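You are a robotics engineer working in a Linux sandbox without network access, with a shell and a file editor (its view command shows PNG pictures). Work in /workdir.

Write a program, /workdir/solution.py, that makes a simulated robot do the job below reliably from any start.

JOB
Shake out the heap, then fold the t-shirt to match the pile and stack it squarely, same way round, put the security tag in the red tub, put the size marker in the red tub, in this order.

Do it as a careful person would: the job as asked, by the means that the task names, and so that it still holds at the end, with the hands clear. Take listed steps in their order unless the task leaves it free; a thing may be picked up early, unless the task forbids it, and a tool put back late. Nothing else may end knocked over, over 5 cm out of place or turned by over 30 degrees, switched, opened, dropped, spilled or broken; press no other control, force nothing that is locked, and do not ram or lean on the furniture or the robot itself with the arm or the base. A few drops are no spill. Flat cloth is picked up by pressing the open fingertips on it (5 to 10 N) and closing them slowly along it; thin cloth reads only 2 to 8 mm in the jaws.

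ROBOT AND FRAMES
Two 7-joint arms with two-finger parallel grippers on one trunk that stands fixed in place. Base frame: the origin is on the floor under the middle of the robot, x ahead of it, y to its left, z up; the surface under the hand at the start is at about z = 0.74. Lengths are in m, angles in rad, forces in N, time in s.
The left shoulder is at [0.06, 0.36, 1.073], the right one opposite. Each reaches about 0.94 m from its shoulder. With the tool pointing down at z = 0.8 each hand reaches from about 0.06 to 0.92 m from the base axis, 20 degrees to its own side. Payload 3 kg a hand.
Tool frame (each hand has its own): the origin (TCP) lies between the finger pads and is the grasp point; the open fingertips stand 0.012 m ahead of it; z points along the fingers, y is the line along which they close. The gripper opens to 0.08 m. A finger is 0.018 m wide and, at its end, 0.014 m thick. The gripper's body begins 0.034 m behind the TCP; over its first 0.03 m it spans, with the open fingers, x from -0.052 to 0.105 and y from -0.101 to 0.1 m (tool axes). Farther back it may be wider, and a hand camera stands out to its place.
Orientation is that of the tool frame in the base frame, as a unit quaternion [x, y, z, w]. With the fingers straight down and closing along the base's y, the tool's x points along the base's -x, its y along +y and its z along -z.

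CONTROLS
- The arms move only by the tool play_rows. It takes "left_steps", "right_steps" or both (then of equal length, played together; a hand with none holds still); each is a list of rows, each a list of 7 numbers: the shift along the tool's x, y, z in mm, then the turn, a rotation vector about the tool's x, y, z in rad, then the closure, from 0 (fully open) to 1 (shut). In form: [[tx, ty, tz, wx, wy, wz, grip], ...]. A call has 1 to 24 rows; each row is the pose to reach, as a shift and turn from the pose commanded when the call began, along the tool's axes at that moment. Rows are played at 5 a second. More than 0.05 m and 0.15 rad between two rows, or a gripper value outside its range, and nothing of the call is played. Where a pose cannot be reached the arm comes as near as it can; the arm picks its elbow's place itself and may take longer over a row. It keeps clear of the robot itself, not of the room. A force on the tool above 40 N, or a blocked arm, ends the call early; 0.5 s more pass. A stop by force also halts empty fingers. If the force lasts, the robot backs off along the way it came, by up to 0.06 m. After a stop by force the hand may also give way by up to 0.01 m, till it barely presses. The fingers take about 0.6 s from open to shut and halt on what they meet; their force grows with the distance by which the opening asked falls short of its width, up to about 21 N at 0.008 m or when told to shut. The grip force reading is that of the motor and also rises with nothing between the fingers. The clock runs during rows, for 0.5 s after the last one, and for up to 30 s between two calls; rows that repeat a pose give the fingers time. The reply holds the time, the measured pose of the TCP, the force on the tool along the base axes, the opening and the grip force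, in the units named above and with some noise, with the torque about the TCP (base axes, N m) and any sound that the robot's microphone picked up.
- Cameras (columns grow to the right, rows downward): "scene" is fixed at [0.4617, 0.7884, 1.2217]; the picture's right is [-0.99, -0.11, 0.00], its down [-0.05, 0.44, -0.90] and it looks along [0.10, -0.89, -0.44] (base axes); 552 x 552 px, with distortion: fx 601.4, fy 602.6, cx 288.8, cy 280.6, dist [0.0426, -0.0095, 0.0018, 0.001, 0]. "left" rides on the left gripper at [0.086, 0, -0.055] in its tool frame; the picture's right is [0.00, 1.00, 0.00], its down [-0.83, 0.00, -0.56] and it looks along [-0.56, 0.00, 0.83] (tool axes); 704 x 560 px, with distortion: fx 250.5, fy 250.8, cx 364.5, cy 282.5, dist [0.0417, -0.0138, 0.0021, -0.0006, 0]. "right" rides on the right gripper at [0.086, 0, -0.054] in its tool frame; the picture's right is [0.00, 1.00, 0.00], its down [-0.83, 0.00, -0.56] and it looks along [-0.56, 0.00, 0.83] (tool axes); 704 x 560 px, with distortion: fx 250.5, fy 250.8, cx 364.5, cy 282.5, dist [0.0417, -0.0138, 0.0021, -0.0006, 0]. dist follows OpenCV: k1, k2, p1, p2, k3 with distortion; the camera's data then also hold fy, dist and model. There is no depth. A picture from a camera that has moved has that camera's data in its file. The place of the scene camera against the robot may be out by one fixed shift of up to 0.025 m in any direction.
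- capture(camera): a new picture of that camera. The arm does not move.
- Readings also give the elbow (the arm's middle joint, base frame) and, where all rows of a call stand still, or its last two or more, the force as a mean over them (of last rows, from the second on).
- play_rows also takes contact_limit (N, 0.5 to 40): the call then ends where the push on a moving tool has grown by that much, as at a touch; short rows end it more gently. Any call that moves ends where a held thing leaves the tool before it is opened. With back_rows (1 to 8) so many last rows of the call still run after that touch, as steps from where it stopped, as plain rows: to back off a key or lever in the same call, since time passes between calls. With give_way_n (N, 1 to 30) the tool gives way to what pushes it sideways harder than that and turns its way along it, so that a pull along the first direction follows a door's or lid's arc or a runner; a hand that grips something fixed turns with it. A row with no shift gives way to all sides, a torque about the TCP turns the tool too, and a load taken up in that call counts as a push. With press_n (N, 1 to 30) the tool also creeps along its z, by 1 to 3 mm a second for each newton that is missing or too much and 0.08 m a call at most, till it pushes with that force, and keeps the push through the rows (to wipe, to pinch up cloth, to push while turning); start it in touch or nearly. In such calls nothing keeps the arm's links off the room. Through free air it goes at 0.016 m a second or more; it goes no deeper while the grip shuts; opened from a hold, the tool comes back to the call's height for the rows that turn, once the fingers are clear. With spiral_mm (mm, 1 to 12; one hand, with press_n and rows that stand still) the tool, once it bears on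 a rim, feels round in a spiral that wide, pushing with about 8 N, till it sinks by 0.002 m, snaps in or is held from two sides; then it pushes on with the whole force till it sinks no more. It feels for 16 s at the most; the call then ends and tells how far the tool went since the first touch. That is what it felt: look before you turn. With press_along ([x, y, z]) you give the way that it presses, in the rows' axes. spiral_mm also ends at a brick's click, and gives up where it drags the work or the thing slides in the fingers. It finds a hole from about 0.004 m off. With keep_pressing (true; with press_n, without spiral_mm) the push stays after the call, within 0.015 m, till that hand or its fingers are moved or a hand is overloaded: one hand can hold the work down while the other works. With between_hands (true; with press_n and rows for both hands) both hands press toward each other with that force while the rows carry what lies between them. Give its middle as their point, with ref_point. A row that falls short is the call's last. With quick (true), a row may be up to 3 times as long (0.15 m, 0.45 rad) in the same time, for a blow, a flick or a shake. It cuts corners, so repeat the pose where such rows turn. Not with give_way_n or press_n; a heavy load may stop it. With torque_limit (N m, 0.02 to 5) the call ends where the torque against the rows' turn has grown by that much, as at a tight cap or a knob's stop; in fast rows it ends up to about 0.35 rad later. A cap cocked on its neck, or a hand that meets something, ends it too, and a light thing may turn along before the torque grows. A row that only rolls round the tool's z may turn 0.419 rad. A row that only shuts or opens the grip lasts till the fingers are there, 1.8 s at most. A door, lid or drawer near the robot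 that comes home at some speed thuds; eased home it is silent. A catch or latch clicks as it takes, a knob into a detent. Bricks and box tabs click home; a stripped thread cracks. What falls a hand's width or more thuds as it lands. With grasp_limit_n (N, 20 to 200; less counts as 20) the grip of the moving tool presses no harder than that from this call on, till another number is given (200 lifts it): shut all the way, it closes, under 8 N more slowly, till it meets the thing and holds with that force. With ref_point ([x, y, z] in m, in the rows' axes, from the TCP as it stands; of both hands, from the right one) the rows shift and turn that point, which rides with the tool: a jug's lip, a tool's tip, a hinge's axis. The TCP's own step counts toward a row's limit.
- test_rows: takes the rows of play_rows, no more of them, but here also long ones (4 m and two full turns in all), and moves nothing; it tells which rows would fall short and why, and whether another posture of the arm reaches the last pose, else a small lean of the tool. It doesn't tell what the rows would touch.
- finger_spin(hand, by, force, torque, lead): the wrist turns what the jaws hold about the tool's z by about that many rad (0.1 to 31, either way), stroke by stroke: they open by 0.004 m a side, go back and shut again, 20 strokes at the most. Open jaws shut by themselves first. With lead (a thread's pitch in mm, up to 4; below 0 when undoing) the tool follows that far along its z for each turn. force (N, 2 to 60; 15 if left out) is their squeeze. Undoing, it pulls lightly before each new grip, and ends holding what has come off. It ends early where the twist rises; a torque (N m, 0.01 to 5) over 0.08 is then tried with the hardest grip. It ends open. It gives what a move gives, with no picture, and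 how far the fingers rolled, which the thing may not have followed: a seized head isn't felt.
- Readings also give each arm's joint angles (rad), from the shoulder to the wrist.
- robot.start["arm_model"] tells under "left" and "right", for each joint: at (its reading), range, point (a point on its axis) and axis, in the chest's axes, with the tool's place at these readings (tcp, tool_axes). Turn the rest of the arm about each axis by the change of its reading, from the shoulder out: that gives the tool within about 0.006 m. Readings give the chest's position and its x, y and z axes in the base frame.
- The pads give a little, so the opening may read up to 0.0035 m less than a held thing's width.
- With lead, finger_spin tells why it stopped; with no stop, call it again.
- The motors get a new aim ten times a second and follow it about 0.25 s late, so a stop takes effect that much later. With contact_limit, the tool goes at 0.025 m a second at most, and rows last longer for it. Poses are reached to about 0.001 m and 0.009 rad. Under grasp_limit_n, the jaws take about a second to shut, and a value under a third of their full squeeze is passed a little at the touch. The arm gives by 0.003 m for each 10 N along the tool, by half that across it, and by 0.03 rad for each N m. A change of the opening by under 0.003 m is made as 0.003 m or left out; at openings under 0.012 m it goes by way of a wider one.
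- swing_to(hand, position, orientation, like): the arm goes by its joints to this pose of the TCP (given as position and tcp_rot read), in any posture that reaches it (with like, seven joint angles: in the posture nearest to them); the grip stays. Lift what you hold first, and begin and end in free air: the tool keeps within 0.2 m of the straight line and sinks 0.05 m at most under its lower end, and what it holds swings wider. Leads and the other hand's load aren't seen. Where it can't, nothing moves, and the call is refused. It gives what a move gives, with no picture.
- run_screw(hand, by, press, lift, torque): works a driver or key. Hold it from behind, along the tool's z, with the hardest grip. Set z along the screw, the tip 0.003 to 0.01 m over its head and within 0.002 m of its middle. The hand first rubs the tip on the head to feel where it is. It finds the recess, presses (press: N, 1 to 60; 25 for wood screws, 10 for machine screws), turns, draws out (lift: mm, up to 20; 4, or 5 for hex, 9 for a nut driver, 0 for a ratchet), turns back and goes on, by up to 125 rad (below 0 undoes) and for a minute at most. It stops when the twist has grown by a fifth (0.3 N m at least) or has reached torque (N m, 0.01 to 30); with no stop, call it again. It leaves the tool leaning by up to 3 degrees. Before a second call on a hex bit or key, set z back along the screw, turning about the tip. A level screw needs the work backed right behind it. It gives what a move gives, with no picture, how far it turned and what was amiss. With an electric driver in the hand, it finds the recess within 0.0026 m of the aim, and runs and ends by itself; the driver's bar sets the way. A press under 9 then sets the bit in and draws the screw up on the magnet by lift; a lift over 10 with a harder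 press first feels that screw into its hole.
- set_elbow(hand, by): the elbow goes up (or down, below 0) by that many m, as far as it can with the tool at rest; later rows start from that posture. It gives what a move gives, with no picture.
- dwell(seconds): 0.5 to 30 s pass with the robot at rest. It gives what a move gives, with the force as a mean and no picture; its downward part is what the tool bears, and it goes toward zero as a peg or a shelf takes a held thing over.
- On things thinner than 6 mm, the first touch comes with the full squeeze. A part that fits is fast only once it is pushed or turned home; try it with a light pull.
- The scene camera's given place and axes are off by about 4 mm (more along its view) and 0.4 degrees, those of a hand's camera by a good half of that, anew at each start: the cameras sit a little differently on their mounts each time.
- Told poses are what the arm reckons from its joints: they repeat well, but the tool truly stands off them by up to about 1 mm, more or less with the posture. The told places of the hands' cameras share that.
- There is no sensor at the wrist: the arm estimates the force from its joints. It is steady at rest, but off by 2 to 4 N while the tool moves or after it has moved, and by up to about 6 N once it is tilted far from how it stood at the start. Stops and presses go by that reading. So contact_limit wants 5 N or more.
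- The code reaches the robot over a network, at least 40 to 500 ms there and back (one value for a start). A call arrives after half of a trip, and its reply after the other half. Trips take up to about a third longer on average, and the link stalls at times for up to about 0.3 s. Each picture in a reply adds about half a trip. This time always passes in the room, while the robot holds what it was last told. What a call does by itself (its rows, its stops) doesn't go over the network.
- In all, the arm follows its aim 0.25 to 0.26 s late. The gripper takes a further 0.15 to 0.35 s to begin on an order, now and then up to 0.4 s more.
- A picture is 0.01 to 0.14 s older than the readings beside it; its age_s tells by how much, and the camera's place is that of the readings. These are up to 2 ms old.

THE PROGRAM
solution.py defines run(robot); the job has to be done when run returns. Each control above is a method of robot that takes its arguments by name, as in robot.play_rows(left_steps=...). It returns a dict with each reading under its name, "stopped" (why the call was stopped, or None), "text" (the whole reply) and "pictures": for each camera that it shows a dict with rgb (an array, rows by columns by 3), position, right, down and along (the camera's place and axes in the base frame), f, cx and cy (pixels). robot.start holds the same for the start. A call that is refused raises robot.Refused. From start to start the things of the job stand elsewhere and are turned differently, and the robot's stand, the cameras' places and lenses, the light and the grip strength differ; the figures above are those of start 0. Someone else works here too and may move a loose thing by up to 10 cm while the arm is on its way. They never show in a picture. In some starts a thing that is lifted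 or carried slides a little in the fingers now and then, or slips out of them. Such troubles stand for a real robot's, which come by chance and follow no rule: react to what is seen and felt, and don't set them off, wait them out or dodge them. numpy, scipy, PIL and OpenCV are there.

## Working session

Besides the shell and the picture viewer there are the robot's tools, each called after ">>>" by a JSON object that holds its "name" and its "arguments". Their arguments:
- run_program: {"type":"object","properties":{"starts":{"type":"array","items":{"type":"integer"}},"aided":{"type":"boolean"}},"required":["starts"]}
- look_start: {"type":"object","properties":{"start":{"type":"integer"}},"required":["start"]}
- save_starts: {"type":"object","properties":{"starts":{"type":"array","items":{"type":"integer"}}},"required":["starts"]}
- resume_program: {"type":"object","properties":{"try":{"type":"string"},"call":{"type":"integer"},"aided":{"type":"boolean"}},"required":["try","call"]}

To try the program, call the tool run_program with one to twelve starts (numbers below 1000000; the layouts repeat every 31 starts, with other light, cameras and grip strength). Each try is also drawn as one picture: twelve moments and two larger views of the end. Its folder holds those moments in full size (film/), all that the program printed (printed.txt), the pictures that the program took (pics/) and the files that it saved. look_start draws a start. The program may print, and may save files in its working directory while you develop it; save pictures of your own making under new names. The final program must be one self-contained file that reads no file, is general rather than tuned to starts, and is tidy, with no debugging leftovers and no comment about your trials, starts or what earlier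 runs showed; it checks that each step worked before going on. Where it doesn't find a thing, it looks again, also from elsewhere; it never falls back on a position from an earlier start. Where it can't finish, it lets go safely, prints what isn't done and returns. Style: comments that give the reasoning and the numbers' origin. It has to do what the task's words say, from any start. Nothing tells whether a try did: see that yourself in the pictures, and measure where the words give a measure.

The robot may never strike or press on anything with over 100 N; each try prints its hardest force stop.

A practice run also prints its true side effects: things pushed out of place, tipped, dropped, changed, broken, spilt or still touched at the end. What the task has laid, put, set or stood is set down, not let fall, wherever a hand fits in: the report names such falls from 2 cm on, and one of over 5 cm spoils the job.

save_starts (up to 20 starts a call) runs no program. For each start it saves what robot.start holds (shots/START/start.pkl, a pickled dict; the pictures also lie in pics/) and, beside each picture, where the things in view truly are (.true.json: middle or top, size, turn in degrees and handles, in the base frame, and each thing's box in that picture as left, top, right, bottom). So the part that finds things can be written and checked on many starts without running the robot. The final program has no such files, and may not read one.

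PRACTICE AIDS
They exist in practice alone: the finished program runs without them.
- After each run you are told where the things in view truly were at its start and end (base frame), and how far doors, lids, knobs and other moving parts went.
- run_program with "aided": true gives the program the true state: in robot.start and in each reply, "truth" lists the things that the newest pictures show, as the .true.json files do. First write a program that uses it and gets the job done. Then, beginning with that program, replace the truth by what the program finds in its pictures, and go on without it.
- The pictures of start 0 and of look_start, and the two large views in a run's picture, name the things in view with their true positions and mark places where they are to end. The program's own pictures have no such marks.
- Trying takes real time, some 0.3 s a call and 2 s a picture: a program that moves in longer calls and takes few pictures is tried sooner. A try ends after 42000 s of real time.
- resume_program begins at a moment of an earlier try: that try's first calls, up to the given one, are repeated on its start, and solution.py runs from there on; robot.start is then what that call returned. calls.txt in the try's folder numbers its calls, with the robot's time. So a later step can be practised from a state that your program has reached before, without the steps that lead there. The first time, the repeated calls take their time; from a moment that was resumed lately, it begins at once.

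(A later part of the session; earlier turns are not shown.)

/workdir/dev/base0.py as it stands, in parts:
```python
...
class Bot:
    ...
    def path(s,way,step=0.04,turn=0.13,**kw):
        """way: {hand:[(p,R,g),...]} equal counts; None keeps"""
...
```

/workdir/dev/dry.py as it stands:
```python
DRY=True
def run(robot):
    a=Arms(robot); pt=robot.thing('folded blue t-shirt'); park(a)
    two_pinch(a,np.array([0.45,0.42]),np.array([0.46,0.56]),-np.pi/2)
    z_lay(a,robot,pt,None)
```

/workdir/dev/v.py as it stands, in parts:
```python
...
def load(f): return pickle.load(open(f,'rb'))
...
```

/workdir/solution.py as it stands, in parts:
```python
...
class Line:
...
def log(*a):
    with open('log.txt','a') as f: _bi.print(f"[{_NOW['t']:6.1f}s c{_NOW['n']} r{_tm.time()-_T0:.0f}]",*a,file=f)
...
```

```bash
cd /workdir && cat src/b_vision.py src/d_small.py src/z_dev.py src/dry.py
```

```text
def project(picture, points):
    offset = np.asarray(points, float) - picture["position"]
    depth = offset @ picture["along"]
    x = offset @ picture["right"] / np.maximum(depth, 1e-3)
    y = offset @ picture["down"] / np.maximum(depth, 1e-3)
    k1, k2, p1, p2, k3 = picture["dist"]
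    r2 = np.minimum(x * x + y * y, 3.6)
    radial = 1 + k1 * r2 + k2 * r2 ** 2 + k3 * r2 ** 3
    u = picture["f"] * (x * radial + 2 * p1 * x * y + p2 * (r2 + 2 * x * x)) + picture["cx"]
    v = picture["fy"] * (y * radial + p1 * (r2 + 2 * y * y) + 2 * p2 * x * y) + picture["cy"]
    return np.where(((depth > 0.01) & (r2 < 3.6))[..., None], np.stack([u, v], -1), -1e4)


class TopView:
    def __init__(self, picture, centre, half, z=TABLE_Z + 0.004, cell=0.002, angle=0.0):
        self.cell = cell
        self.axes = np.array([heading(angle), left_of(heading(angle))])
        steps = [np.arange(-h, h, cell) for h in half]
        self.xy = centre + np.stack(np.meshgrid(*steps, indexing="ij"), -1) @ self.axes
        points = np.concatenate([self.xy, np.full(self.xy.shape[:2] + (1,), z)], -1)
        uv = project(picture, points).astype(np.float32)
        self.rgb = cv2.remap(picture["rgb"], uv[..., 0], uv[..., 1], cv2.INTER_LINEAR).astype(np.float32)
        self.seen = ((uv > 1) & (uv < np.array(picture["rgb"].shape[1::-1]) - 2)).all(-1)

    def channels(self):
        return np.moveaxis(cv2.GaussianBlur(self.rgb, (0, 0), 0.7), -1, 0)

    def blue(self):
        r, g, b = self.channels()
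        return ((b - r) / (b + r + 20) > 0.03) & (b > 1.08 * g)

    def region(self, corners):
        cells = (corners - self.xy[0, 0]) @ self.axes.T / self.cell
        mask = np.zeros(self.xy.shape[:2], np.uint8)
        return cv2.fillConvexPoly(mask, cv2.convexHull(np.round(cells[:, ::-1]).astype(np.int32)), 1) > 0

    def blobs(self, mask, least):
        mask = cv2.morphologyEx(mask.astype(np.uint8), cv2.MORPH_OPEN, np.ones((3, 3), np.uint8))
        count, labels, stats, _ = cv2.connectedComponentsWithStats(mask)
        order = sorted(range(1, count), key=lambda k: -stats[k, cv2.CC_STAT_AREA])
        return [labels == k for k in order if stats[k, cv2.CC_STAT_AREA] * self.cell ** 2 >= least]


class Box:
    def __init__(self, points):
        centre, size, degrees = cv2.minAreaRect(points.astype(np.float32))
        self.centre = np.array(centre)
        along = heading(np.radians(degrees) + (np.pi / 2 if size[1] > size[0] else 0))
        self.along = along if along[0] >= 0 else -along
        self.across = left_of(self.along)
        self.long, self.wide = max(size), min(size)

    def corners(self, margin=0.0):
        return np.array([self.centre + i * (self.long / 2 + margin) * self.along
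                         + j * (self.wide / 2 + margin) * self.across for i in (-1, 1) for j in (-1, 1)])

    def outside(self, points):
        offset = points - self.centre
        return np.maximum(abs(offset @ self.along) - self.long / 2, abs(offset @ self.across) - self.wide / 2)


def find_pile(picture):
    view = TopView(picture, np.array([0.62, 0.1]), (0.3, 0.45), PILE_TOP)
    best, best_fill = None, 0.85
    for blob in view.blobs(view.blue(), 0.03):
        box = Box(view.xy[blob])
        fill = blob.sum() * view.cell ** 2 / (box.long * box.wide)
        if fill > best_fill and box.long < 0.28:
            best, best_fill = box, fill
    return best


STRIP_HALF = 0.09
PACKET_LENGTH = 0.213


class Cloth:
    def __init__(self, picture, pile, edge, z=TABLE_Z + 0.004):
        self.edge = edge
        self.view = view = TopView(picture, np.array([0.62, 0.45]), (0.36, 0.55), z)
        eye = np.array(picture["position"])
        rim = pile.corners(0.018)
        seen_at = [eye[:2] + (rim - eye[:2]) * (eye[2] - z) / (eye[2] - h) for h in (TABLE_Z, PILE_TOP)]
        self.on_pile = view.region(np.vstack(seen_at))
        blobs = view.blobs(view.blue() & ~self.on_pile, 0.004)
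        if not blobs:
            raise Mishap("the shirt is not in view")
        self.mask = blobs[0]
        self.points = view.xy[self.mask]
        self.area = len(self.points) * view.cell ** 2
        contours = cv2.findContours(self.mask.astype(np.uint8), cv2.RETR_EXTERNAL, cv2.CHAIN_APPROX_NONE)[0]
        columns, rows = max(contours, key=len)[:, 0].T
        disk = cv2.getStructuringElement(cv2.MORPH_ELLIPSE, (51, 51)).astype(np.float32)
        cover = cv2.filter2D(self.mask.astype(np.float32), -1, disk / disk.sum(), borderType=cv2.BORDER_CONSTANT)
        cut = cv2.dilate(self.on_pile.astype(np.uint8), np.ones((7, 7), np.uint8))[rows, columns] > 0
        self.outline = view.xy[rows, columns][~cut]
        self.cover = cover[rows, columns][~cut]

    def best(self, score):
        return self.outline[np.argmax(score)]

    def corner(self, direction, near=None):
        astray = 0 if near is None else 3 * np.maximum(length(self.outline - near) - 0.05, 0)
        return self.best(self.outline @ unit(direction) - 0.05 * self.cover - astray)

    def inward(self, point):
        return unit(self.points[length(self.points - point) < 0.05].mean(0) - point)


def top_edge(side):
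    return np.interp(side, (0, 0.05, 0.133, 0.24), (0.415, 0.43, 0.393, 0.333))


def hem_template(up, side):
    cloth = (up > 0.004) & (up < 0.09) & (side < 0.14)
    table = (up > -0.035) & (side < 0.185) & (up < 0.06) & ((up < -0.004) | (side > 0.162))
    return cloth, table


def shirt_template(up, side):
    body = (up > 0) & (up < top_edge(side)) & (side < 0.154)
    sleeves = (up > 0.24) & (up < top_edge(side)) & (side - 0.193 < (up - 0.24) / 2) & ~body
    weight = np.where(up > 0.2, 1.0, 0.3)
    return weight * (body + 0.15 * sleeves), weight * (~body & ~sleeves & (up > -0.05) & (up < 0.5) & (side < 0.3))


def strip_template(up, side):
    depth = np.clip(np.minimum(top_edge(side) - up, STRIP_HALF - side) / 0.02, -1, 1)
    depth *= (up > 0.25) & (up < 0.47) & (side < 0.14)
    return np.maximum(depth, 0), np.maximum(-depth, 0)


def packet_template(up, side):
    depth = np.clip(np.minimum(PACKET_LENGTH / 2 - abs(up - PACKET_LENGTH / 2), STRIP_HALF - side) / 0.02, -1, 1)
    depth *= (abs(up - PACKET_LENGTH / 2) < 0.16) & (side < 0.14)
    return np.maximum(depth, 0), np.maximum(-depth, 0)


class Fit:
    def __init__(self, cloth, template, angles, middle):
        cell = 2 * cloth.view.cell
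        xy = cloth.view.xy[::2, ::2]
        covered = cloth.mask[::2, ::2]
        bare = (~covered & ~cloth.on_pile[::2, ::2]) * np.interp(cloth.edge - xy[..., 0], (0, 0.04), (1, 0.3))
        grid = np.stack(np.meshgrid(*[cell * np.arange(-85, 86)] * 2, indexing="ij"), -1)

        def overlap(mask, weights):
            return cv2.filter2D(mask.astype(np.float32), -1, weights.astype(np.float32), borderType=cv2.BORDER_CONSTANT)

        self.misfit = np.inf
        for angle in angles:
            up, side = heading(angle), left_of(heading(angle))
            inside, around = template(middle + grid @ up, abs(grid @ side))
            cost = (overlap(bare, inside) + overlap(covered, around)) / inside.sum()
            cost += overlap(covered, inside) < 0.7 * inside.sum()
            if cost.min() < self.misfit:
                self.misfit, self.up, self.side = float(cost.min()), up, side
                self.hem = xy.reshape(-1, 2)[cost.argmin()] - middle * up

    def point(self, up, side=0.0):
        return self.hem + up * self.up + side * self.side

    def local(self, points):
        return (points - self.hem) @ self.up, (points - self.hem) @ self.side


def neck_seams(picture, neck, up, z=TABLE_Z + 0.006):
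    view = TopView(picture, neck, (0.13, 0.1), z, 0.001, bearing(up))
    blue = view.blue()
    light = cv2.GaussianBlur(np.log(view.rgb.sum(-1) + 30), (0, 0), 1.0)
    dark = cv2.morphologyEx(light, cv2.MORPH_BLACKHAT, np.ones((9, 1), np.uint8))
    dark *= cv2.erode(blue.astype(np.uint8), np.ones((9, 9), np.uint8))
    rows = np.arange(len(blue))[:, None]
    depth = np.where(blue, rows, 0).max(0) - rows
    offsets = np.arange(-36, 37, 4)
    front = back = 0.0
    for bend in (0.006, 0.009, 0.012, 0.015, 0.019):
        for tilt in (-0.36, -0.24, -0.12, 0, 0.12, 0.24, 0.36):
            along = [np.roll(dark, (-round(bend * d * d + tilt * d), -d), (0, 1)) for d in offsets]
            seam = np.percentile(along, 30, axis=0)[:, 45:-45]
            near = depth[:, 45:-45]
            back = max(back, seam[(near > 8) & (near < 26)].max(initial=0))
            if bend > 0.008:
                front = max(front, seam[(near > 31) & (near < 70)].max(initial=0))
    return front, back



def find_edge(picture, near, within):
    view = TopView(picture, np.array([near, picture["position"][1]]), (within, 0.2), TABLE_Z, 0.001)
    step = length(cv2.Sobel(np.log(cv2.GaussianBlur(view.rgb, (0, 0), 1.0) + 20), -1, 0, 1))
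    bare = cv2.dilate((view.blue() | ~view.seen).astype(np.uint8), np.ones((11, 11), np.uint8)) == 0
    lines = [np.percentile(row[free], 25) if free.sum() > 100 else 0 for row, free in zip(step, bare)]
    lines = np.array(lines)
    first = np.flatnonzero(lines > 0.4 * lines.max(initial=0)).max(initial=0)
    return view.xy[np.argmax(np.where(abs(np.arange(len(lines)) - first) < 6, lines, 0)), 0, 0]


def boxes(view, mask, long, wide):
    found = [Box(view.xy[blob]) for blob in view.blobs(mask, 0.3 * long[0] * wide[0])]
    return [box for box in found if long[0] < box.long < long[1] and wide[0] < box.wide < wide[1]]


def find_tub(picture, near):
    view = TopView(picture, near, (0.25, 0.25), TUB_RIM)
    r, g, b = view.channels()
    return boxes(view, r > 1.5 * np.maximum(g, b) + 10, (0.11, 0.17), (0.09, 0.15))


def find_marker(picture, near):
    view = TopView(picture, near, (0.25, 0.25), TABLE_Z + 0.012, 0.001)
    r, g, b = view.channels()
    green = (g > 1.3 * r + 5) & (g > 1.2 * b + 5)
    return boxes(view, cv2.morphologyEx(green.astype(np.uint8), cv2.MORPH_CLOSE, np.ones((19, 19), np.uint8)),
                 (0.014, 0.042), (0.012, 0.034))


def find_tag(picture, near):
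    view = TopView(picture, near, (0.25, 0.25), TABLE_Z + 0.01, 0.001)
    r, g, b = view.channels()
    coolness = (b - r) / (b + r + 20)
    table = np.percentile(coolness[(view.xy[..., 0] > NOMINAL_EDGE) & (r > 30) & (r < 1.5 * g)], 25)
    grey = (coolness > table + 0.085) & (g < 1.25 * r) & (r > 25)
    return boxes(view, cv2.morphologyEx(grey.astype(np.uint8), cv2.MORPH_OPEN, np.ones((7, 7), np.uint8)),
                 (0.04, 0.068), (0.011, 0.036))

    # ---- steps 4 and 5: the small things ----

    def right_view(self, xy, height):
        yaw = 0.8
        position = at(xy + 0.06 * heading(yaw), TABLE_Z + height)
        here = self.arms.position("right")
        rise = [(at(here, 0.9),)] * int(here[2] < 0.89)
        self.arms.move(right=rise + [(position, reaching("right", position, tool(yaw)), None, 0.08), (None,)])
        return self.arms.look("right")

    def search(self, finder, name, near):
        for shift in ((0, 0), (-0.06, 0.05), (0.05, -0.1), (-0.06, -0.15), (0.06, 0.12)):
            picture = self.right_view(near + shift, 0.26)
            found = finder(picture, near + shift)
            if found:
                return min(found, key=lambda box: length(box.centre - near)), picture
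        raise Mishap(f"the {name} was not found")

    def obstacles(self, picture, near):
        stack = Box(self.pile.corners(0.005))
        things = find_tag(picture, near) + find_marker(picture, near)
        return ([(stack, PILE_TOP + 0.04)] + [(tub, TUB_RIM) for tub in find_tub(picture, near)]
                + [(thing, TABLE_Z + 0.025) for thing in things])

    def pick(self, finder, name, thing):
        arms = self.arms
        for _ in range(3):
            picture = self.right_view(thing.centre, 0.19)
            found = finder(picture, thing.centre)
            if not found:
                raise Mishap(f"the {name} is no longer there")
            thing, seen_before = min(found, key=lambda box: length(box.centre - thing.centre)), thing
            if length(thing.centre - seen_before.centre) < 0.025:
                break
        others = [(box, top) for box, top in self.obstacles(picture, thing.centre) if length(box.centre - thing.centre) > 0.015]
        grasp = at(thing.centre, TABLE_Z + 0.017)
        choices = []
        for quarter in range(4):
            yaw = bearing(thing.along) + quarter * np.pi / 2
            width = thing.long if quarter % 2 else thing.wide
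            for lean in (0, 0.2, 0.35, -0.3):
                if right_can_turn(grasp, yaw):
                    gap = min(width + 0.022, FULL_GAP)
                    room = clearance(hand_outline(grasp, tool(yaw, lean), gap), others)
                    choices.append((min(room, 0.005) - 0.15 * width - 0.01 * abs(lean), room, yaw, lean, gap))
        _, room, yaw, lean, gap = max(choices)
        log("pick", name, thing.centre.round(3), T_thing(name), "room", round(room, 3), "yaw", round(yaw, 2), lean, round(gap, 3))  #dev
        rot = tool(yaw, lean)
        arms.move(right=[(grasp + 0.12 * UP, rot, opening(gap), 0.08), (grasp + 0.04 * UP,)])
        arms.move(right=[(grasp, None, None, 0.015), (None, None, SHUT)])
        log("gap", arms.gap("right"))  #dev
        if arms.gap("right") < 0.006:
            raise Mishap(f"the {name} was missed")
        return lean

    def set_in_tub(self, name, tub, lean):
        arms = self.arms
        for _ in range(3):
            seen_before = tub
            tub, picture = self.search(find_tub, "red tub", tub.centre)
            if length(tub.centre - seen_before.centre) < 0.03:
                break
        held = arms.gap("right")
        if held < 0.006:
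            raise Mishap(f"the {name} slipped from the fingers")
        others = [(box, top) for box, top in self.obstacles(picture, tub.centre) if top != TUB_RIM]
        gap = held + 0.012
        choices = []
        for along in (-0.028, -0.014, 0, 0.014, 0.028):
            for across in (-0.018, 0, 0.018):
                spot = at(tub.centre + along * tub.along + across * tub.across, TABLE_Z + 0.025 + 0.02 * abs(lean))
                for yaw in bearing(tub.along) + np.pi / 2 * np.arange(4):
                    if right_can_turn(spot, yaw):
                        reach = 0.028 if name == TAG and held < 0.035 else 0.014
                        load = spot + np.array([[x, 0, 0.017] for x in (-reach, 0, reach)]) @ tool(yaw).T
                        points = np.vstack([hand_outline(spot, tool(yaw), gap), load])
                        walls = -tub.outside(points[points[:, 2] < TUB_RIM, :2]).max() - 0.003
                        room = min(clearance(points, others), 0.01) + 2 * min(walls, 0.01)
                        choices.append((room + 0.02 * abs(along) - 0.01 * (spot[0] - tub.centre[0]), room, *spot, yaw))
        _, room, *spot, yaw = max(choices)
        log("place", np.round(spot, 3), "tub", tub.centre.round(3), round(tub.long, 3), round(tub.wide, 3), T_thing("red tub"), "room", round(room, 3), round(yaw, 2))  #dev
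        arms.move(right=[(spot + 0.12 * UP, tool(yaw), None, 0.06), (spot + 0.05 * UP,), (spot, None, None, 0.015), (None,)])
        arms.move(right=[(None, None, opening(gap))])
        arms.move(right=[(spot + 0.06 * UP, None, None, 0.025), (spot + 0.14 * UP,)])

    def put_in_tub(self, finder, name):
        near = self.pile.centre + [-0.02, -0.22]
        for attempt in range(6):
            try:
                thing, _ = self.search(finder, name, near)
                tub, _ = self.search(find_tub, "red tub", near)
                if tub.outside(thing.centre) < -0.005:
                    return True
                if attempt < 5:
                    self.set_in_tub(name, tub, self.pick(finder, name, thing))
                    near = tub.centre
            except Mishap as mishap:
                log("MISHAP", mishap)  #dev
                self.put_back_right()
        return False

    def put_back_right(self):
        arms = self.arms
        arms.move(right=[(None, None, 0.3)])


def run(robot):
    job = Job(robot)
    job.park_right()
    job.locate_pile()
    job.set_edge(find_edge(job.picture_from(np.array([0.56, 0.3, 1.05])), NOMINAL_EDGE + 0.02, 0.06))
    log("edge", job.edge)  #dev
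    if job.fold_and_stack() and SMALL:
        job.put_in_tub(find_tag, TAG)
        job.put_in_tub(find_marker, MARKER)
        job.park_right()


# ---- development hooks (not part of the final program) ----
import pickle as _pk, time as _tm, builtins as _bi
PILES={0: [0.577, 0.088], 1: [0.571, 0.076], 2: [0.576, 0.022], 3: [0.576, 0.174], 4: [0.567, 0.143], 5: [0.583, 0.071], 6: [0.582, 0.057], 7: [0.571, 0.037], 8: [0.588, 0.135], 9: [0.578, 0.186], 10: [0.557, 0.06], 11: [0.579, 0.122], 12: [0.569, 0.121], 13: [0.583, -0.065], 14: [0.582, -0.05], 15: [0.57, 0.149], 16: [0.571, 0.157], 17: [0.594, 0.162], 18: [0.586, 0.181], 19: [0.582, 0.079], 20: [0.587, 0.129], 21: [0.571, 0.152], 22: [0.58, 0.161], 23: [0.617, 0.004], 24: [0.562, 0.152], 25: [0.578, 0.12], 26: [0.58, 0.041], 27: [0.575, 0.213], 28: [0.577, 0.066], 29: [0.577, 0.168], 30: [0.563, 0.09]}
_T0=_tm.time(); _NOW={'t':0.0,'n':0,'truth':None,'shirt':None,'pile':None}
def log(*a):
    with open('log.txt','a') as f: _bi.print(f"[{_NOW['t']:6.1f}s c{_NOW['n']} r{_tm.time()-_T0:.0f}]",*a,file=f)
def _thing(name):
    t=[t for t in (_NOW['truth'] or []) if t['name']==name and 'centre' in t]
    return max(t,key=lambda t:t['centre'][2]) if t else None
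def T_pile():
    t=_thing('folded blue t-shirt'); return t and (t['centre'][:2],round(np.radians(t['yaw']+90),3))
def T_thing(n): t=_thing(n); return t and (t["centre"],t.get("yaw"))
def T_shirt(): return _NOW['shirt'] and _NOW['shirt']['centre']
def _C(): t=_NOW['shirt']; return np.array(t['own_corners']+[t['neck']])[:,:2]
def T_what(p):
    if not _NOW['shirt']: return '?'
    D=length(_C()-p); o=np.argsort(D)
    return '/'.join(f"{['h0','h1','s2','s3','n'][k]}:{int(D[k]*100)}" for k in o[:3] if k==o[0] or D[k]<0.08)
def T_face():
    if not _NOW['shirt']: return '?'
    C=_C(); v=C[4]-C[:2].mean(0); return ('h0-left' if left_of(v)@(C[0]-C[1])>0 else 'h0-right')+f" neck {C[4]}"
def VARIANT(job): return VARS.get(_NOW.get('start'),0)
def T_now(): return _NOW["t"]
def T_cap():
    if _NOW['t']>CAP: raise RuntimeError('cap')
def T_snap(arms,txt):
    arms.look('scene'); t=_thing('blue t-shirt'); log(txt,t and {k:t[k] for k in (('own_corners','neck','corners','top_z') if txt=='end' else ('own_corners',))})
def _which(start):
    t=[t for t in start.get('truth') or [] if t['name']=='folded blue t-shirt']
    if not t: return None
    c=max(t,key=lambda t:t['centre'][2])['centre'][:2]
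    return min(PILES,key=lambda k:length(np.array(PILES[k])-c))
class _Spy:
    def __init__(s,robot): s._r=robot; s.start=robot.start; s.Refused=robot.Refused; s._k=0; _NOW['start']=_which(robot.start); _NOW['truth']=robot.start.get('truth'); _NOW['shirt']=_thing('blue t-shirt')
    def __getattr__(s,name):
        fn=getattr(s._r,name)
        def call(**kw):
            if _NOW['t']>HARD: raise RuntimeError('hard cap')
            r=fn(**kw); _NOW['t']=r.get('time',_NOW['t']); _NOW['n']+=1
            if name=='capture':
                s._k+=1; cam=kw['camera']; _NOW['truth']=r.get('truth'); t=_thing('blue t-shirt'); _NOW['shirt']=t or _NOW['shirt']
                _pk.dump(dict(r['pictures'][cam],truth=r.get('truth'),state={k:v for k,v in r.items() if k not in('pictures','truth','text')}),open(f'p{s._k:02d}_{cam}.pkl','wb'))
                log('picture',s._k,cam,*([f"open {t['lies_open']} top {t['top_z']}"] if t else []))
            elif name in('play_rows','swing_to'):
                o={k:v for k,v in kw.items() if not k.endswith('_steps') and k not in('press_along','orientation','like','position')}
                with open('moves.txt','a') as f:
                    _bi.print(_NOW['n'],r['time'],o,*[f"| {h[0]} n{len(kw.get(h+'_steps',''))} {r[h+'_position']} gap {r[h+'_finger_gap']} F {r[h+'_contact_force']} q {r[h+'_joint angles']}" for h in('left','right') if h+'_steps' in kw or kw.get('hand')==h],file=f)
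                    extra=[l for l in r['text'].split('\n') if not l.startswith(('left_','right_','time','chest')) and 'allow a turn' not in l]
                    if extra: _bi.print('     ',extra,file=f)
                if r['stopped']: log('STOP',r['stopped'][:110])
            return r
        return call
_run=run
def run(robot):
    import traceback
    open('t0.txt','w').write(_tm.ctime())
    try: _run(_Spy(robot))
    except Exception: log(traceback.format_exc()); _bi.print('EXC',traceback.format_exc()[-250:])
DRY=True; ATTEMPTS=1
def run(robot):
    job=Job(robot); a=job.arms
    def step(name,f,*x):
        try: r=f(*x); log('ok',name,r); return True
        except Mishap as m: log('FAIL',name,m)
    job.park_right(); job.locate_pile()
    job.set_edge(find_edge(job.picture_from(np.array([0.56, 0.3, 1.05])), NOMINAL_EDGE + 0.02, 0.06)); log('edge',job.edge)
    y=np.random.uniform(0.44,0.475); log('y',round(y,3))
    log('edge2',find_edge(job.picture_from(np.array([job.edge + 0.14, y, 1.03])),job.edge,0.015))
    end=np.array([job.edge-0.045,y])
    if step('take',job.take_packet,end) and step('lay',job.lay_on_pile,end,0.0,0.165):
        pass
```

```bash
cd /workdir && ls; ls runs 2>/dev/null | tail -30; cat dev/q1.py; cat dev/brief.py
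```

```text
dev
mk.sh
pics
runs
shots
solution.py
src
start0
036_start1
036_start11
036_start14
036_start16
036_start2
036_start20
036_start26
036_start3
036_start5
036_start7
036_start9
037_start13
037_start23
037_start27
038_start13
038_start14
038_start23
038_start27
039_start32
039_start34
039_start35
039_start38
039_start42
039_start44
039_start45
039_start47
039_start54
039_start55
039_start57
039_start58
import sys,glob,re; sys.path.insert(0,'/workdir/dev'); sys.path.insert(0,'/workdir')
from seq import *
# q1.py run starts spec,spec : spec = [r]word+-offset  (picture taken just before the last log line starting with word)
run=sys.argv[1]; rows=[]; N=int(sys.argv[4]) if len(sys.argv)>4 else 330
for st in sys.argv[2].split(','):
    d=f'/workdir/runs/{run}_start{st}'; P=pile_truth(st); ims=[]
    for k in sys.argv[3].split(','):
        raw,word,off=re.match(r'(@?)([a-zA-Z_]+)([-+]\d+)?',k).groups(); n=hit=0
        for l in open(d+'/log.txt'):
            w=l.split('] ',1)[-1]
            if w.startswith('picture'): n=int(w.split()[1])
            elif w.startswith(word.replace('_',' ')): hit=n
        f=glob.glob(f'{d}/p{hit+int(off or 0):02d}_*.pkl') if hit else []
        im=np.zeros((330,330,3),np.uint8) if not f else load(f[0])['rgb'][60:520,130:590] if raw else tile(f[0],P)
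        ims.append(cv2.resize(im,(N,N),interpolation=cv2.INTER_AREA))
    rows.append(np.vstack(ims))
save('o.png',np.hstack(rows))
import sys,glob,re
only=sys.argv[2].split(',') if len(sys.argv)>2 else None
for d in sorted(glob.glob(f'/workdir/runs/{sys.argv[1]}_start*'),key=lambda d:int(d.split('start')[1])):
    if only and d.split('start')[1] not in only: continue
    out=[]
    for l in open(d+'/log.txt'):
        m=re.match(r'\[\s*([\d.]+)s c(\d+) r\d+\] (.*)',l)
        if not m:
            if 'Error' in l or 'Mishap:' in l: out.append(l.strip()[-70:])
            continue
        t,c,x=m.groups(); w=x.split()
        if w[0]=='picture': out.append(f"[p{w[1]} c{c} {w[4] if len(w)>4 else ''}]")
        elif w[0] in('pile','heap'): out=[] if float(t)<30 else out
        elif w[0] in('STOP','Traceback'):
            if 'as much as was asked' not in x and w[0]=='STOP': out.append(x[:70])
        else: out.append(x.replace('pinch l ','L:').replace('pinch r ','R:').replace('handover ','HO:'))
    print('#'+d.split('start')[-1],t+'s:',' '.join(out))
```

```bash
cd /workdir && cat > dev/afterlay.py <<'E'
import sys,glob,re,pickle,numpy as np
sys.path.insert(0,'/workdir')
from solution import *
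L=Line([0.70,0.25],2.678,0,skew=0.3)
for d in sorted(glob.glob('/workdir/runs/03[469]_start*')):
    n=0; prev=''
    for l in open(d+'/log.txt'):
        w=l.split('] ',1)[-1]
        if w.startswith('picture'): n=int(w.split()[1]); continue
        if w.startswith('fit') and prev.startswith('pinch l'):
            p=pickle.load(open(glob.glob(f'{d}/p{n:02d}_*.pkl')[0],'rb'))
            t=[t for t in p['truth'] if t['name']=='blue t-shirt']
            if t:
                C=np.array(t[0]['own_corners']+[t[0]['neck']])[:,:2]
                R=np.stack([(C-L.far)@L.inward,(C-L.far)@L.across],1)
                print(d[-11:],n,' '.join(f'({a:.3f},{b:.3f})' for a,b in R),w.strip()[:40])
        if not w.startswith('STOP'): prev=w
E
python3 dev/afterlay.py
```

```text
/034_start0 7 (-0.034,0.004) (-0.022,0.303) (0.319,0.347) (0.289,-0.065) (0.385,0.166) fit 0.046 [0.426 0.552] -0.42 area 0.14
/034_start1 7 (-0.006,0.306) (0.001,0.012) (0.278,-0.099) (0.313,0.280) (0.387,0.128) fit 0.068 [0.424 0.528] -0.4 area 0.126
034_start11 7 (-0.016,0.310) (0.004,0.004) (0.285,-0.091) (0.331,0.284) (0.396,0.134) fit 0.054 [0.408 0.536] -0.4 area 0.131
034_start14 8 (-0.012,0.305) (-0.015,0.011) (0.277,-0.102) (0.340,0.277) (0.396,0.122) fit 0.053 [0.405 0.519] -0.35 area 0.137
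034_start26 8 (-0.024,0.297) (-0.006,-0.001) (0.287,-0.082) (0.336,0.287) (0.402,0.139) fit 0.054 [0.412 0.549] -0.45 area 0.132
/034_start3 8 (-0.022,-0.011) (-0.036,0.283) (0.292,0.384) (0.287,-0.090) (0.382,0.142) fit 0.039 [0.428 0.549] -0.45 area 0.137
/034_start5 8 (-0.021,0.005) (-0.010,0.300) (0.335,0.338) (0.268,-0.131) (0.373,0.098) fit 0.069 [0.403 0.506] -0.32 area 0.138
/034_start7 8 (0.018,0.010) (0.014,0.299) (0.313,0.311) (0.283,-0.082) (0.371,0.154) fit 0.058 [0.432 0.536] -0.4 area 0.134
/036_start0 9 (-0.038,0.012) (-0.015,0.307) (0.319,0.363) (0.278,-0.103) (0.381,0.117) fit 0.061 [0.413 0.523] -0.35 area 0.142
/036_start1 8 (-0.018,0.322) (0.008,0.008) (0.287,-0.083) (0.310,0.309) (0.381,0.156) fit 0.057 [0.44  0.549] -0.45 area 0.13
036_start11 8 (-0.013,0.301) (-0.013,0.011) (0.282,-0.095) (0.333,0.286) (0.395,0.128) fit 0.043 [0.412 0.532] -0.4 area 0.136
036_start14 10 (-0.017,0.305) (-0.025,0.015) (0.283,-0.083) (0.336,0.289) (0.400,0.136) fit 0.05 [0.415 0.535] -0.37 area 0.136
036_start16 9 (0.019,-0.006) (-0.010,0.299) (0.325,0.292) (0.279,-0.097) (0.380,0.136) fit 0.064 [0.411 0.523] -0.37 area 0.134
/036_start2 10 (0.001,0.004) (-0.037,0.292) (0.292,0.386) (0.279,-0.086) (0.375,0.146) fit 0.057 [0.436 0.545] -0.45 area 0.14
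036_start20 9 (-0.024,0.015) (-0.017,0.304) (0.313,0.377) (0.294,-0.087) (0.389,0.140) fit 0.046 [0.422 0.552] -0.42 area 0.14
036_start26 9 (-0.033,0.304) (-0.024,0.006) (0.295,-0.077) (0.317,0.309) (0.390,0.155) fit 0.045 [0.431 0.557] -0.47 area 0.137
/036_start3 11 (-0.025,0.301) (-0.008,0.002) (0.275,-0.103) (0.326,0.280) (0.393,0.126) fit 0.045 [0.412 0.532] -0.4 area 0.13
/036_start5 9 (0.002,0.021) (-0.014,0.307) (0.324,0.338) (0.290,-0.093) (0.380,0.118) fit 0.052 [0.419 0.527] -0.37 area 0.129
/036_start7 10 (-0.024,-0.006) (-0.042,0.294) (0.312,0.304) (0.284,-0.084) (0.377,0.155) fit 0.048 [0.436 0.549] -0.45 area 0.14
039_start32 9 (-0.038,0.012) (-0.030,0.305) (0.315,0.308) (0.278,-0.102) (0.377,0.127) fit 0.035 [0.424 0.528] -0.4 area 0.139
039_start32 16 (-0.012,0.313) (0.029,0.018) (0.289,-0.077) (0.286,0.379) (0.386,0.153) fit 0.061 [0.435 0.557] -0.47 area 0.132
039_start35 17 (-0.017,0.000) (-0.034,0.295) (0.303,0.384) (0.293,-0.085) (0.390,0.146) fit 0.054 [0.423 0.557] -0.47 area 0.141
039_start38 10 (0.000,-0.002) (-0.019,0.297) (0.298,0.391) (0.288,-0.088) (0.379,0.147) fit 0.064 [0.434 0.548] -0.42 area 0.138
039_start38 17 (-0.022,0.306) (0.003,0.015) (0.295,-0.063) (0.303,0.302) (0.398,0.168) fit 0.064 [0.423 0.565] -0.47 area 0.127
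039_start42 9 (-0.014,-0.017) (-0.035,0.286) (0.303,0.299) (0.283,-0.089) (0.379,0.140) fit 0.046 [0.43  0.536] -0.42 area 0.136
039_start44 9 (-0.031,0.280) (-0.015,-0.007) (0.286,-0.087) (0.328,0.305) (0.391,0.125) fit 0.055 [0.416 0.537] -0.45 area 0.136
039_start47 9 (-0.030,-0.012) (-0.030,0.288) (0.309,0.333) (0.284,-0.087) (0.378,0.152) fit 0.05 [0.426 0.54 ] -0.42 area 0.141
039_start54 11 (-0.051,0.311) (-0.013,0.001) (0.236,-0.078) (0.268,0.375) (0.348,0.142) fit 0.066 [0.46  0.529] -0.45 area 0.127
039_start55 10 (0.014,-0.005) (0.008,0.284) (0.308,0.296) (0.291,-0.092) (0.374,0.140) fit 0.068 [0.428 0.537] -0.45 area 0.125
039_start55 17 (-0.020,0.315) (-0.028,0.032) (0.305,-0.060) (0.325,0.272) (0.385,0.124) fit 0.062 [0.413 0.527] -0.35 area 0.129
039_start57 9 (-0.017,0.305) (-0.017,-0.005) (0.284,-0.095) (0.316,0.292) (0.384,0.138) fit 0.051 [0.422 0.532] -0.42 area 0.133
039_start58 10 (-0.016,0.004) (-0.021,0.299) (0.301,0.304) (0.290,-0.084) (0.381,0.148) fit 0.043 [0.43  0.544] -0.42 area 0.129
039_start58 18 (-0.032,0.297) (-0.007,-0.008) (0.291,-0.074) (0.304,0.302) (0.395,0.151) fit 0.049 [0.424 0.553] -0.45 area 0.126
```

```bash
cd /workdir && for s in 57 44 32; do sed -n '/seams/,$p' runs/039_start$s/log.txt | grep -v "STOP" | cut -d']' -f2- | tr '\n' '|' | cut -c1-2600 | sed 's/.*seams/seams/' ; echo; echo; done; python3 dev/q1.py 039 57,44,32,38,55 strip-2,strip-1,strip,strip+3 300
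```

```text
seams 0.014 0.057 h0-right neck [0.439 0.527]| shoulder 1 0.205 [0.33 0.24]| shoulder -1 0.201 [ 0.35 -0.2 ]| pinch l s2:1 g3.2| picture 12 left open 0.72 top 0.774| corner [0.059 0.153]| pinch l h1:0 g2.9| picture 13 left open 0.7 top 0.772| profile 1 0.148 [79, 83, 95, 96, 94, 89]| pinch l s3:3 g3.8| picture 14 left open 0.53 top 0.776| corner [ 0.06 -0.16]| pinch l h0:1 g3.8| picture 15 left open 0.49 top 0.776| profile -1 0.106 [68, 76, 87, 93, 96, 97]| strip 0.003 w [143, 181, 184, 179] hem -0.008 -0.012| pinch l h1:0/h0:2 g5.5| picture 16 left open 0.27 top 0.786| pile [0.577 0.04 ] 0.022 0.212 0.177 ([0.58, 0.041], np.float64(0.017))| picture 17 left open 0.27 top 0.786| packet 0.007 skew -0.38 size 0.214 0.181 off [0.088 0.07 ] edge 0.42| stroke [0.56 0.48] [-0.08 -0.03] 0.38| picture 18 left open 0.26 top 0.781| packet 0.015 skew -0.02 size 0.192 0.181 off [-0.001  0.003] edge 0.421| picture 19 left open 0.26 top 0.781| picture 20 left open 0.23 top 0.805| packet gaps 0.007 0.0055| picture 21 scene open 0.09 top 1.06| hang {'own_corners': [[0.496, 0.038, 1.039], [0.499, 0.015, 1.037], [0.472, 0.082, 0.969], [0.48, -0.003, 0.975]]}| picture 22 scene open 0.21 top 0.831| laid {'own_corners': [[0.638, 0.049, 0.806], [0.633, 0.016, 0.811], [0.566, 0.08, 0.808], [0.573, -0.006, 0.794]]}| picture 23 left open 0.25 top 0.828| picture 24 left open 0.25 top 0.828| stack 0.019 0.224 0.199 0.92 seam 0.076| picture 25 scene open 0.25 top 0.828| end {'own_corners': [[0.646, 0.045, 0.794], [0.651, 0.017, 0.792], [0.566, 0.08, 0.807], [0.571, -0.007, 0.796]], 'neck': [0.663, 0.043, 0.794], 'corners': [[0.465, 0.118, 0.803], [0.474, -0.067, 0.786], [0.654, -0.045, 0.809], [0.645, 0.129, 0.8]], 'top_z': 0.828}|


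seams 0.011 0.072 h0-right neck [0.431 0.517]| shoulder 1 0.204 [0.33 0.23]| shoulder -1 0.199 [ 0.34 -0.21]| pinch l s2:1 g3.6| picture 12 left open 0.75 top 0.773| corner [0.052 0.138]| pinch l h1:1 g3.0| picture 13 left open 0.75 top 0.774| profile 1 0.138 [84, 86, 91, 95, 99, 103]| pinch l s3:3 g4.0| picture 14 left open 0.54 top 0.777| corner [ 0.05  -0.156]| pinch l h0:1 g2.7| picture 15 left open 0.52 top 0.778| profile -1 0.119 [111, 89, 88, 88, 88, 87]| strip 0.003 w [195, 174, 178, 181] hem -0.003 -0.012| pinch l h0:5/h1:6 g4.4| picture 16 left open 0.27 top 0.803| pile [ 0.579 -0.062] 0.117 0.214 0.177 ([0.583, -0.065], np.float64(0.105))| picture 17 left open 0.27 top 0.803| packet 0.006 skew -0.24 size 0.213 0.185 off [0.084 0.047] edge 0.418| stroke [0.56 0.47] [-0.08 -0.02] 0.24| picture 18 left open 0.25 top 0.802| packet 0.027 skew -0.04 size 0.188 0.185 off [-0.002  0.006] edge 0.421| picture 19 left open 0.25 top 0.802| picture 20 left open 0.22 top 0.8| packet gaps 0.0067 0.0036| picture 21 scene open 0.12 top 1.058| hang {'own_corners': [[0.48, -0.031, 1.028], [0.486, 0.013, 0.807], [0.473, -0.054, 0.949], [0.545, -0.081, 0.94]]}| picture 22 scene open 0.2 top 0.841| laid {'own_corners': [[0.61, -0.016, 0.799], [0.519, 0.03, 0.766], [0.548, -0.052, 0.82], [0.569, -0.069, 0.794]]}| picture 23 left open 0.24 top 0.838| picture 24 left open 0.24 top 0.838| stack 0.02 0.232 0.211 0.82 seam 0.068| picture 25 scene open 0.24 top 0.838| end {'own_corners': [[0.613, -0.014, 0.791], [0.519, 0.026, 0.763], [0.539, -0.052, 0.822], [0.565, -0.069, 0.797]], 'neck': [0.65, -0.044, 0.792], 'corners': [[0.44, -0.006, 0.807], [0.511, -0.167, 0.794], [0.663, -0.131, 0.797], [0.625, 0.027, 0.791]], 'top_z': 0.838}|


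seams 0.014 0.058 h0-right neck [0.44  0.543]| shoulder 1 0.201 [0.32 0.25]| shoulder -1 0.189 [ 0.31 -0.24]| pinch l s2:1 g2.7| picture 19 left open 0.72 top 0.788| corner [0.057 0.126]| pinch l h1:2 g3.4| picture 20 left open 0.71 top 0.78| profile 1 0.154 [80, 89, 92, 94, 97, 98]| pinch l s3:0 g3.4| picture 21 left open 0.5 top 0.78| corner [ 0.059 -0.153]| pinch l h0:1 g3.4| picture 22 left open 0.47 top 0.791| profile -1 0.152 [41, 56, 76, 89, 97, 100]| strip 0.002 w [157, 172, 176, 181] hem 0.005 0.001| pinch l h1:2/h0:6 g4.2| picture 23 left open 0.26 top 0.811| pile [0.568 0.076] -0.108 0.211 0.176 ([0.571, 0.076], np.float64(-0.105))| picture 24 left open 0.26 top 0.811| packet 0.01 skew -0.5 size 0.208 0.178 off [0.099 0.095] edge 0.419| stroke [0.57 0.5 ] [-0.09 -0.04] 0.5| picture 25 left open 0.24 top 0.805| packet 0.042 skew -0.02 size 0.178 0.176 off [-0.003 -0.001] edge 0.418| picture 26 left open 0.24 top 0.805| picture 27 left open 0.22 top 0.803| packet gaps 0.0019 0.0046| picture 28 scene open 0.12 top 1.057| hang {'own_corners': [[0.559, 0.142, 0.896], [0.476, 0.063, 0.968], [0.462, 0.139, 0.955], [0.463, 0.032, 0.974]]}| picture 29 scene open 0.19 top 0.833| laid {'own_corners': [[0.558, 0.124, 0.782], [0.561, 0.054, 0.793], [0.544, 0.126, 0.824], [0.536, 0.038, 0.795]]}| picture 30 left open 0.21 top 0.834| picture 31 left open 0.21 top 0.834| stack 0.024 0.222 0.195 0.88 seam 0.113| picture 32 scene open 0.21 top 0.834| end {'own_corners': [[0.557, 0.125, 0.783], [0.556, 0.053, 0.796], [0.535, 0.125, 0.827], [0.535, 0.037, 0.796]], 'neck': [0.617, 0.077, 0.825], 'corners': [[0.481, 0.164, 0.795], [0.455, -0.022, 0.784], [0.63, -0.002, 0.792], [0.618, 0.158, 0.788]], 'top_z': 0.834}|
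```

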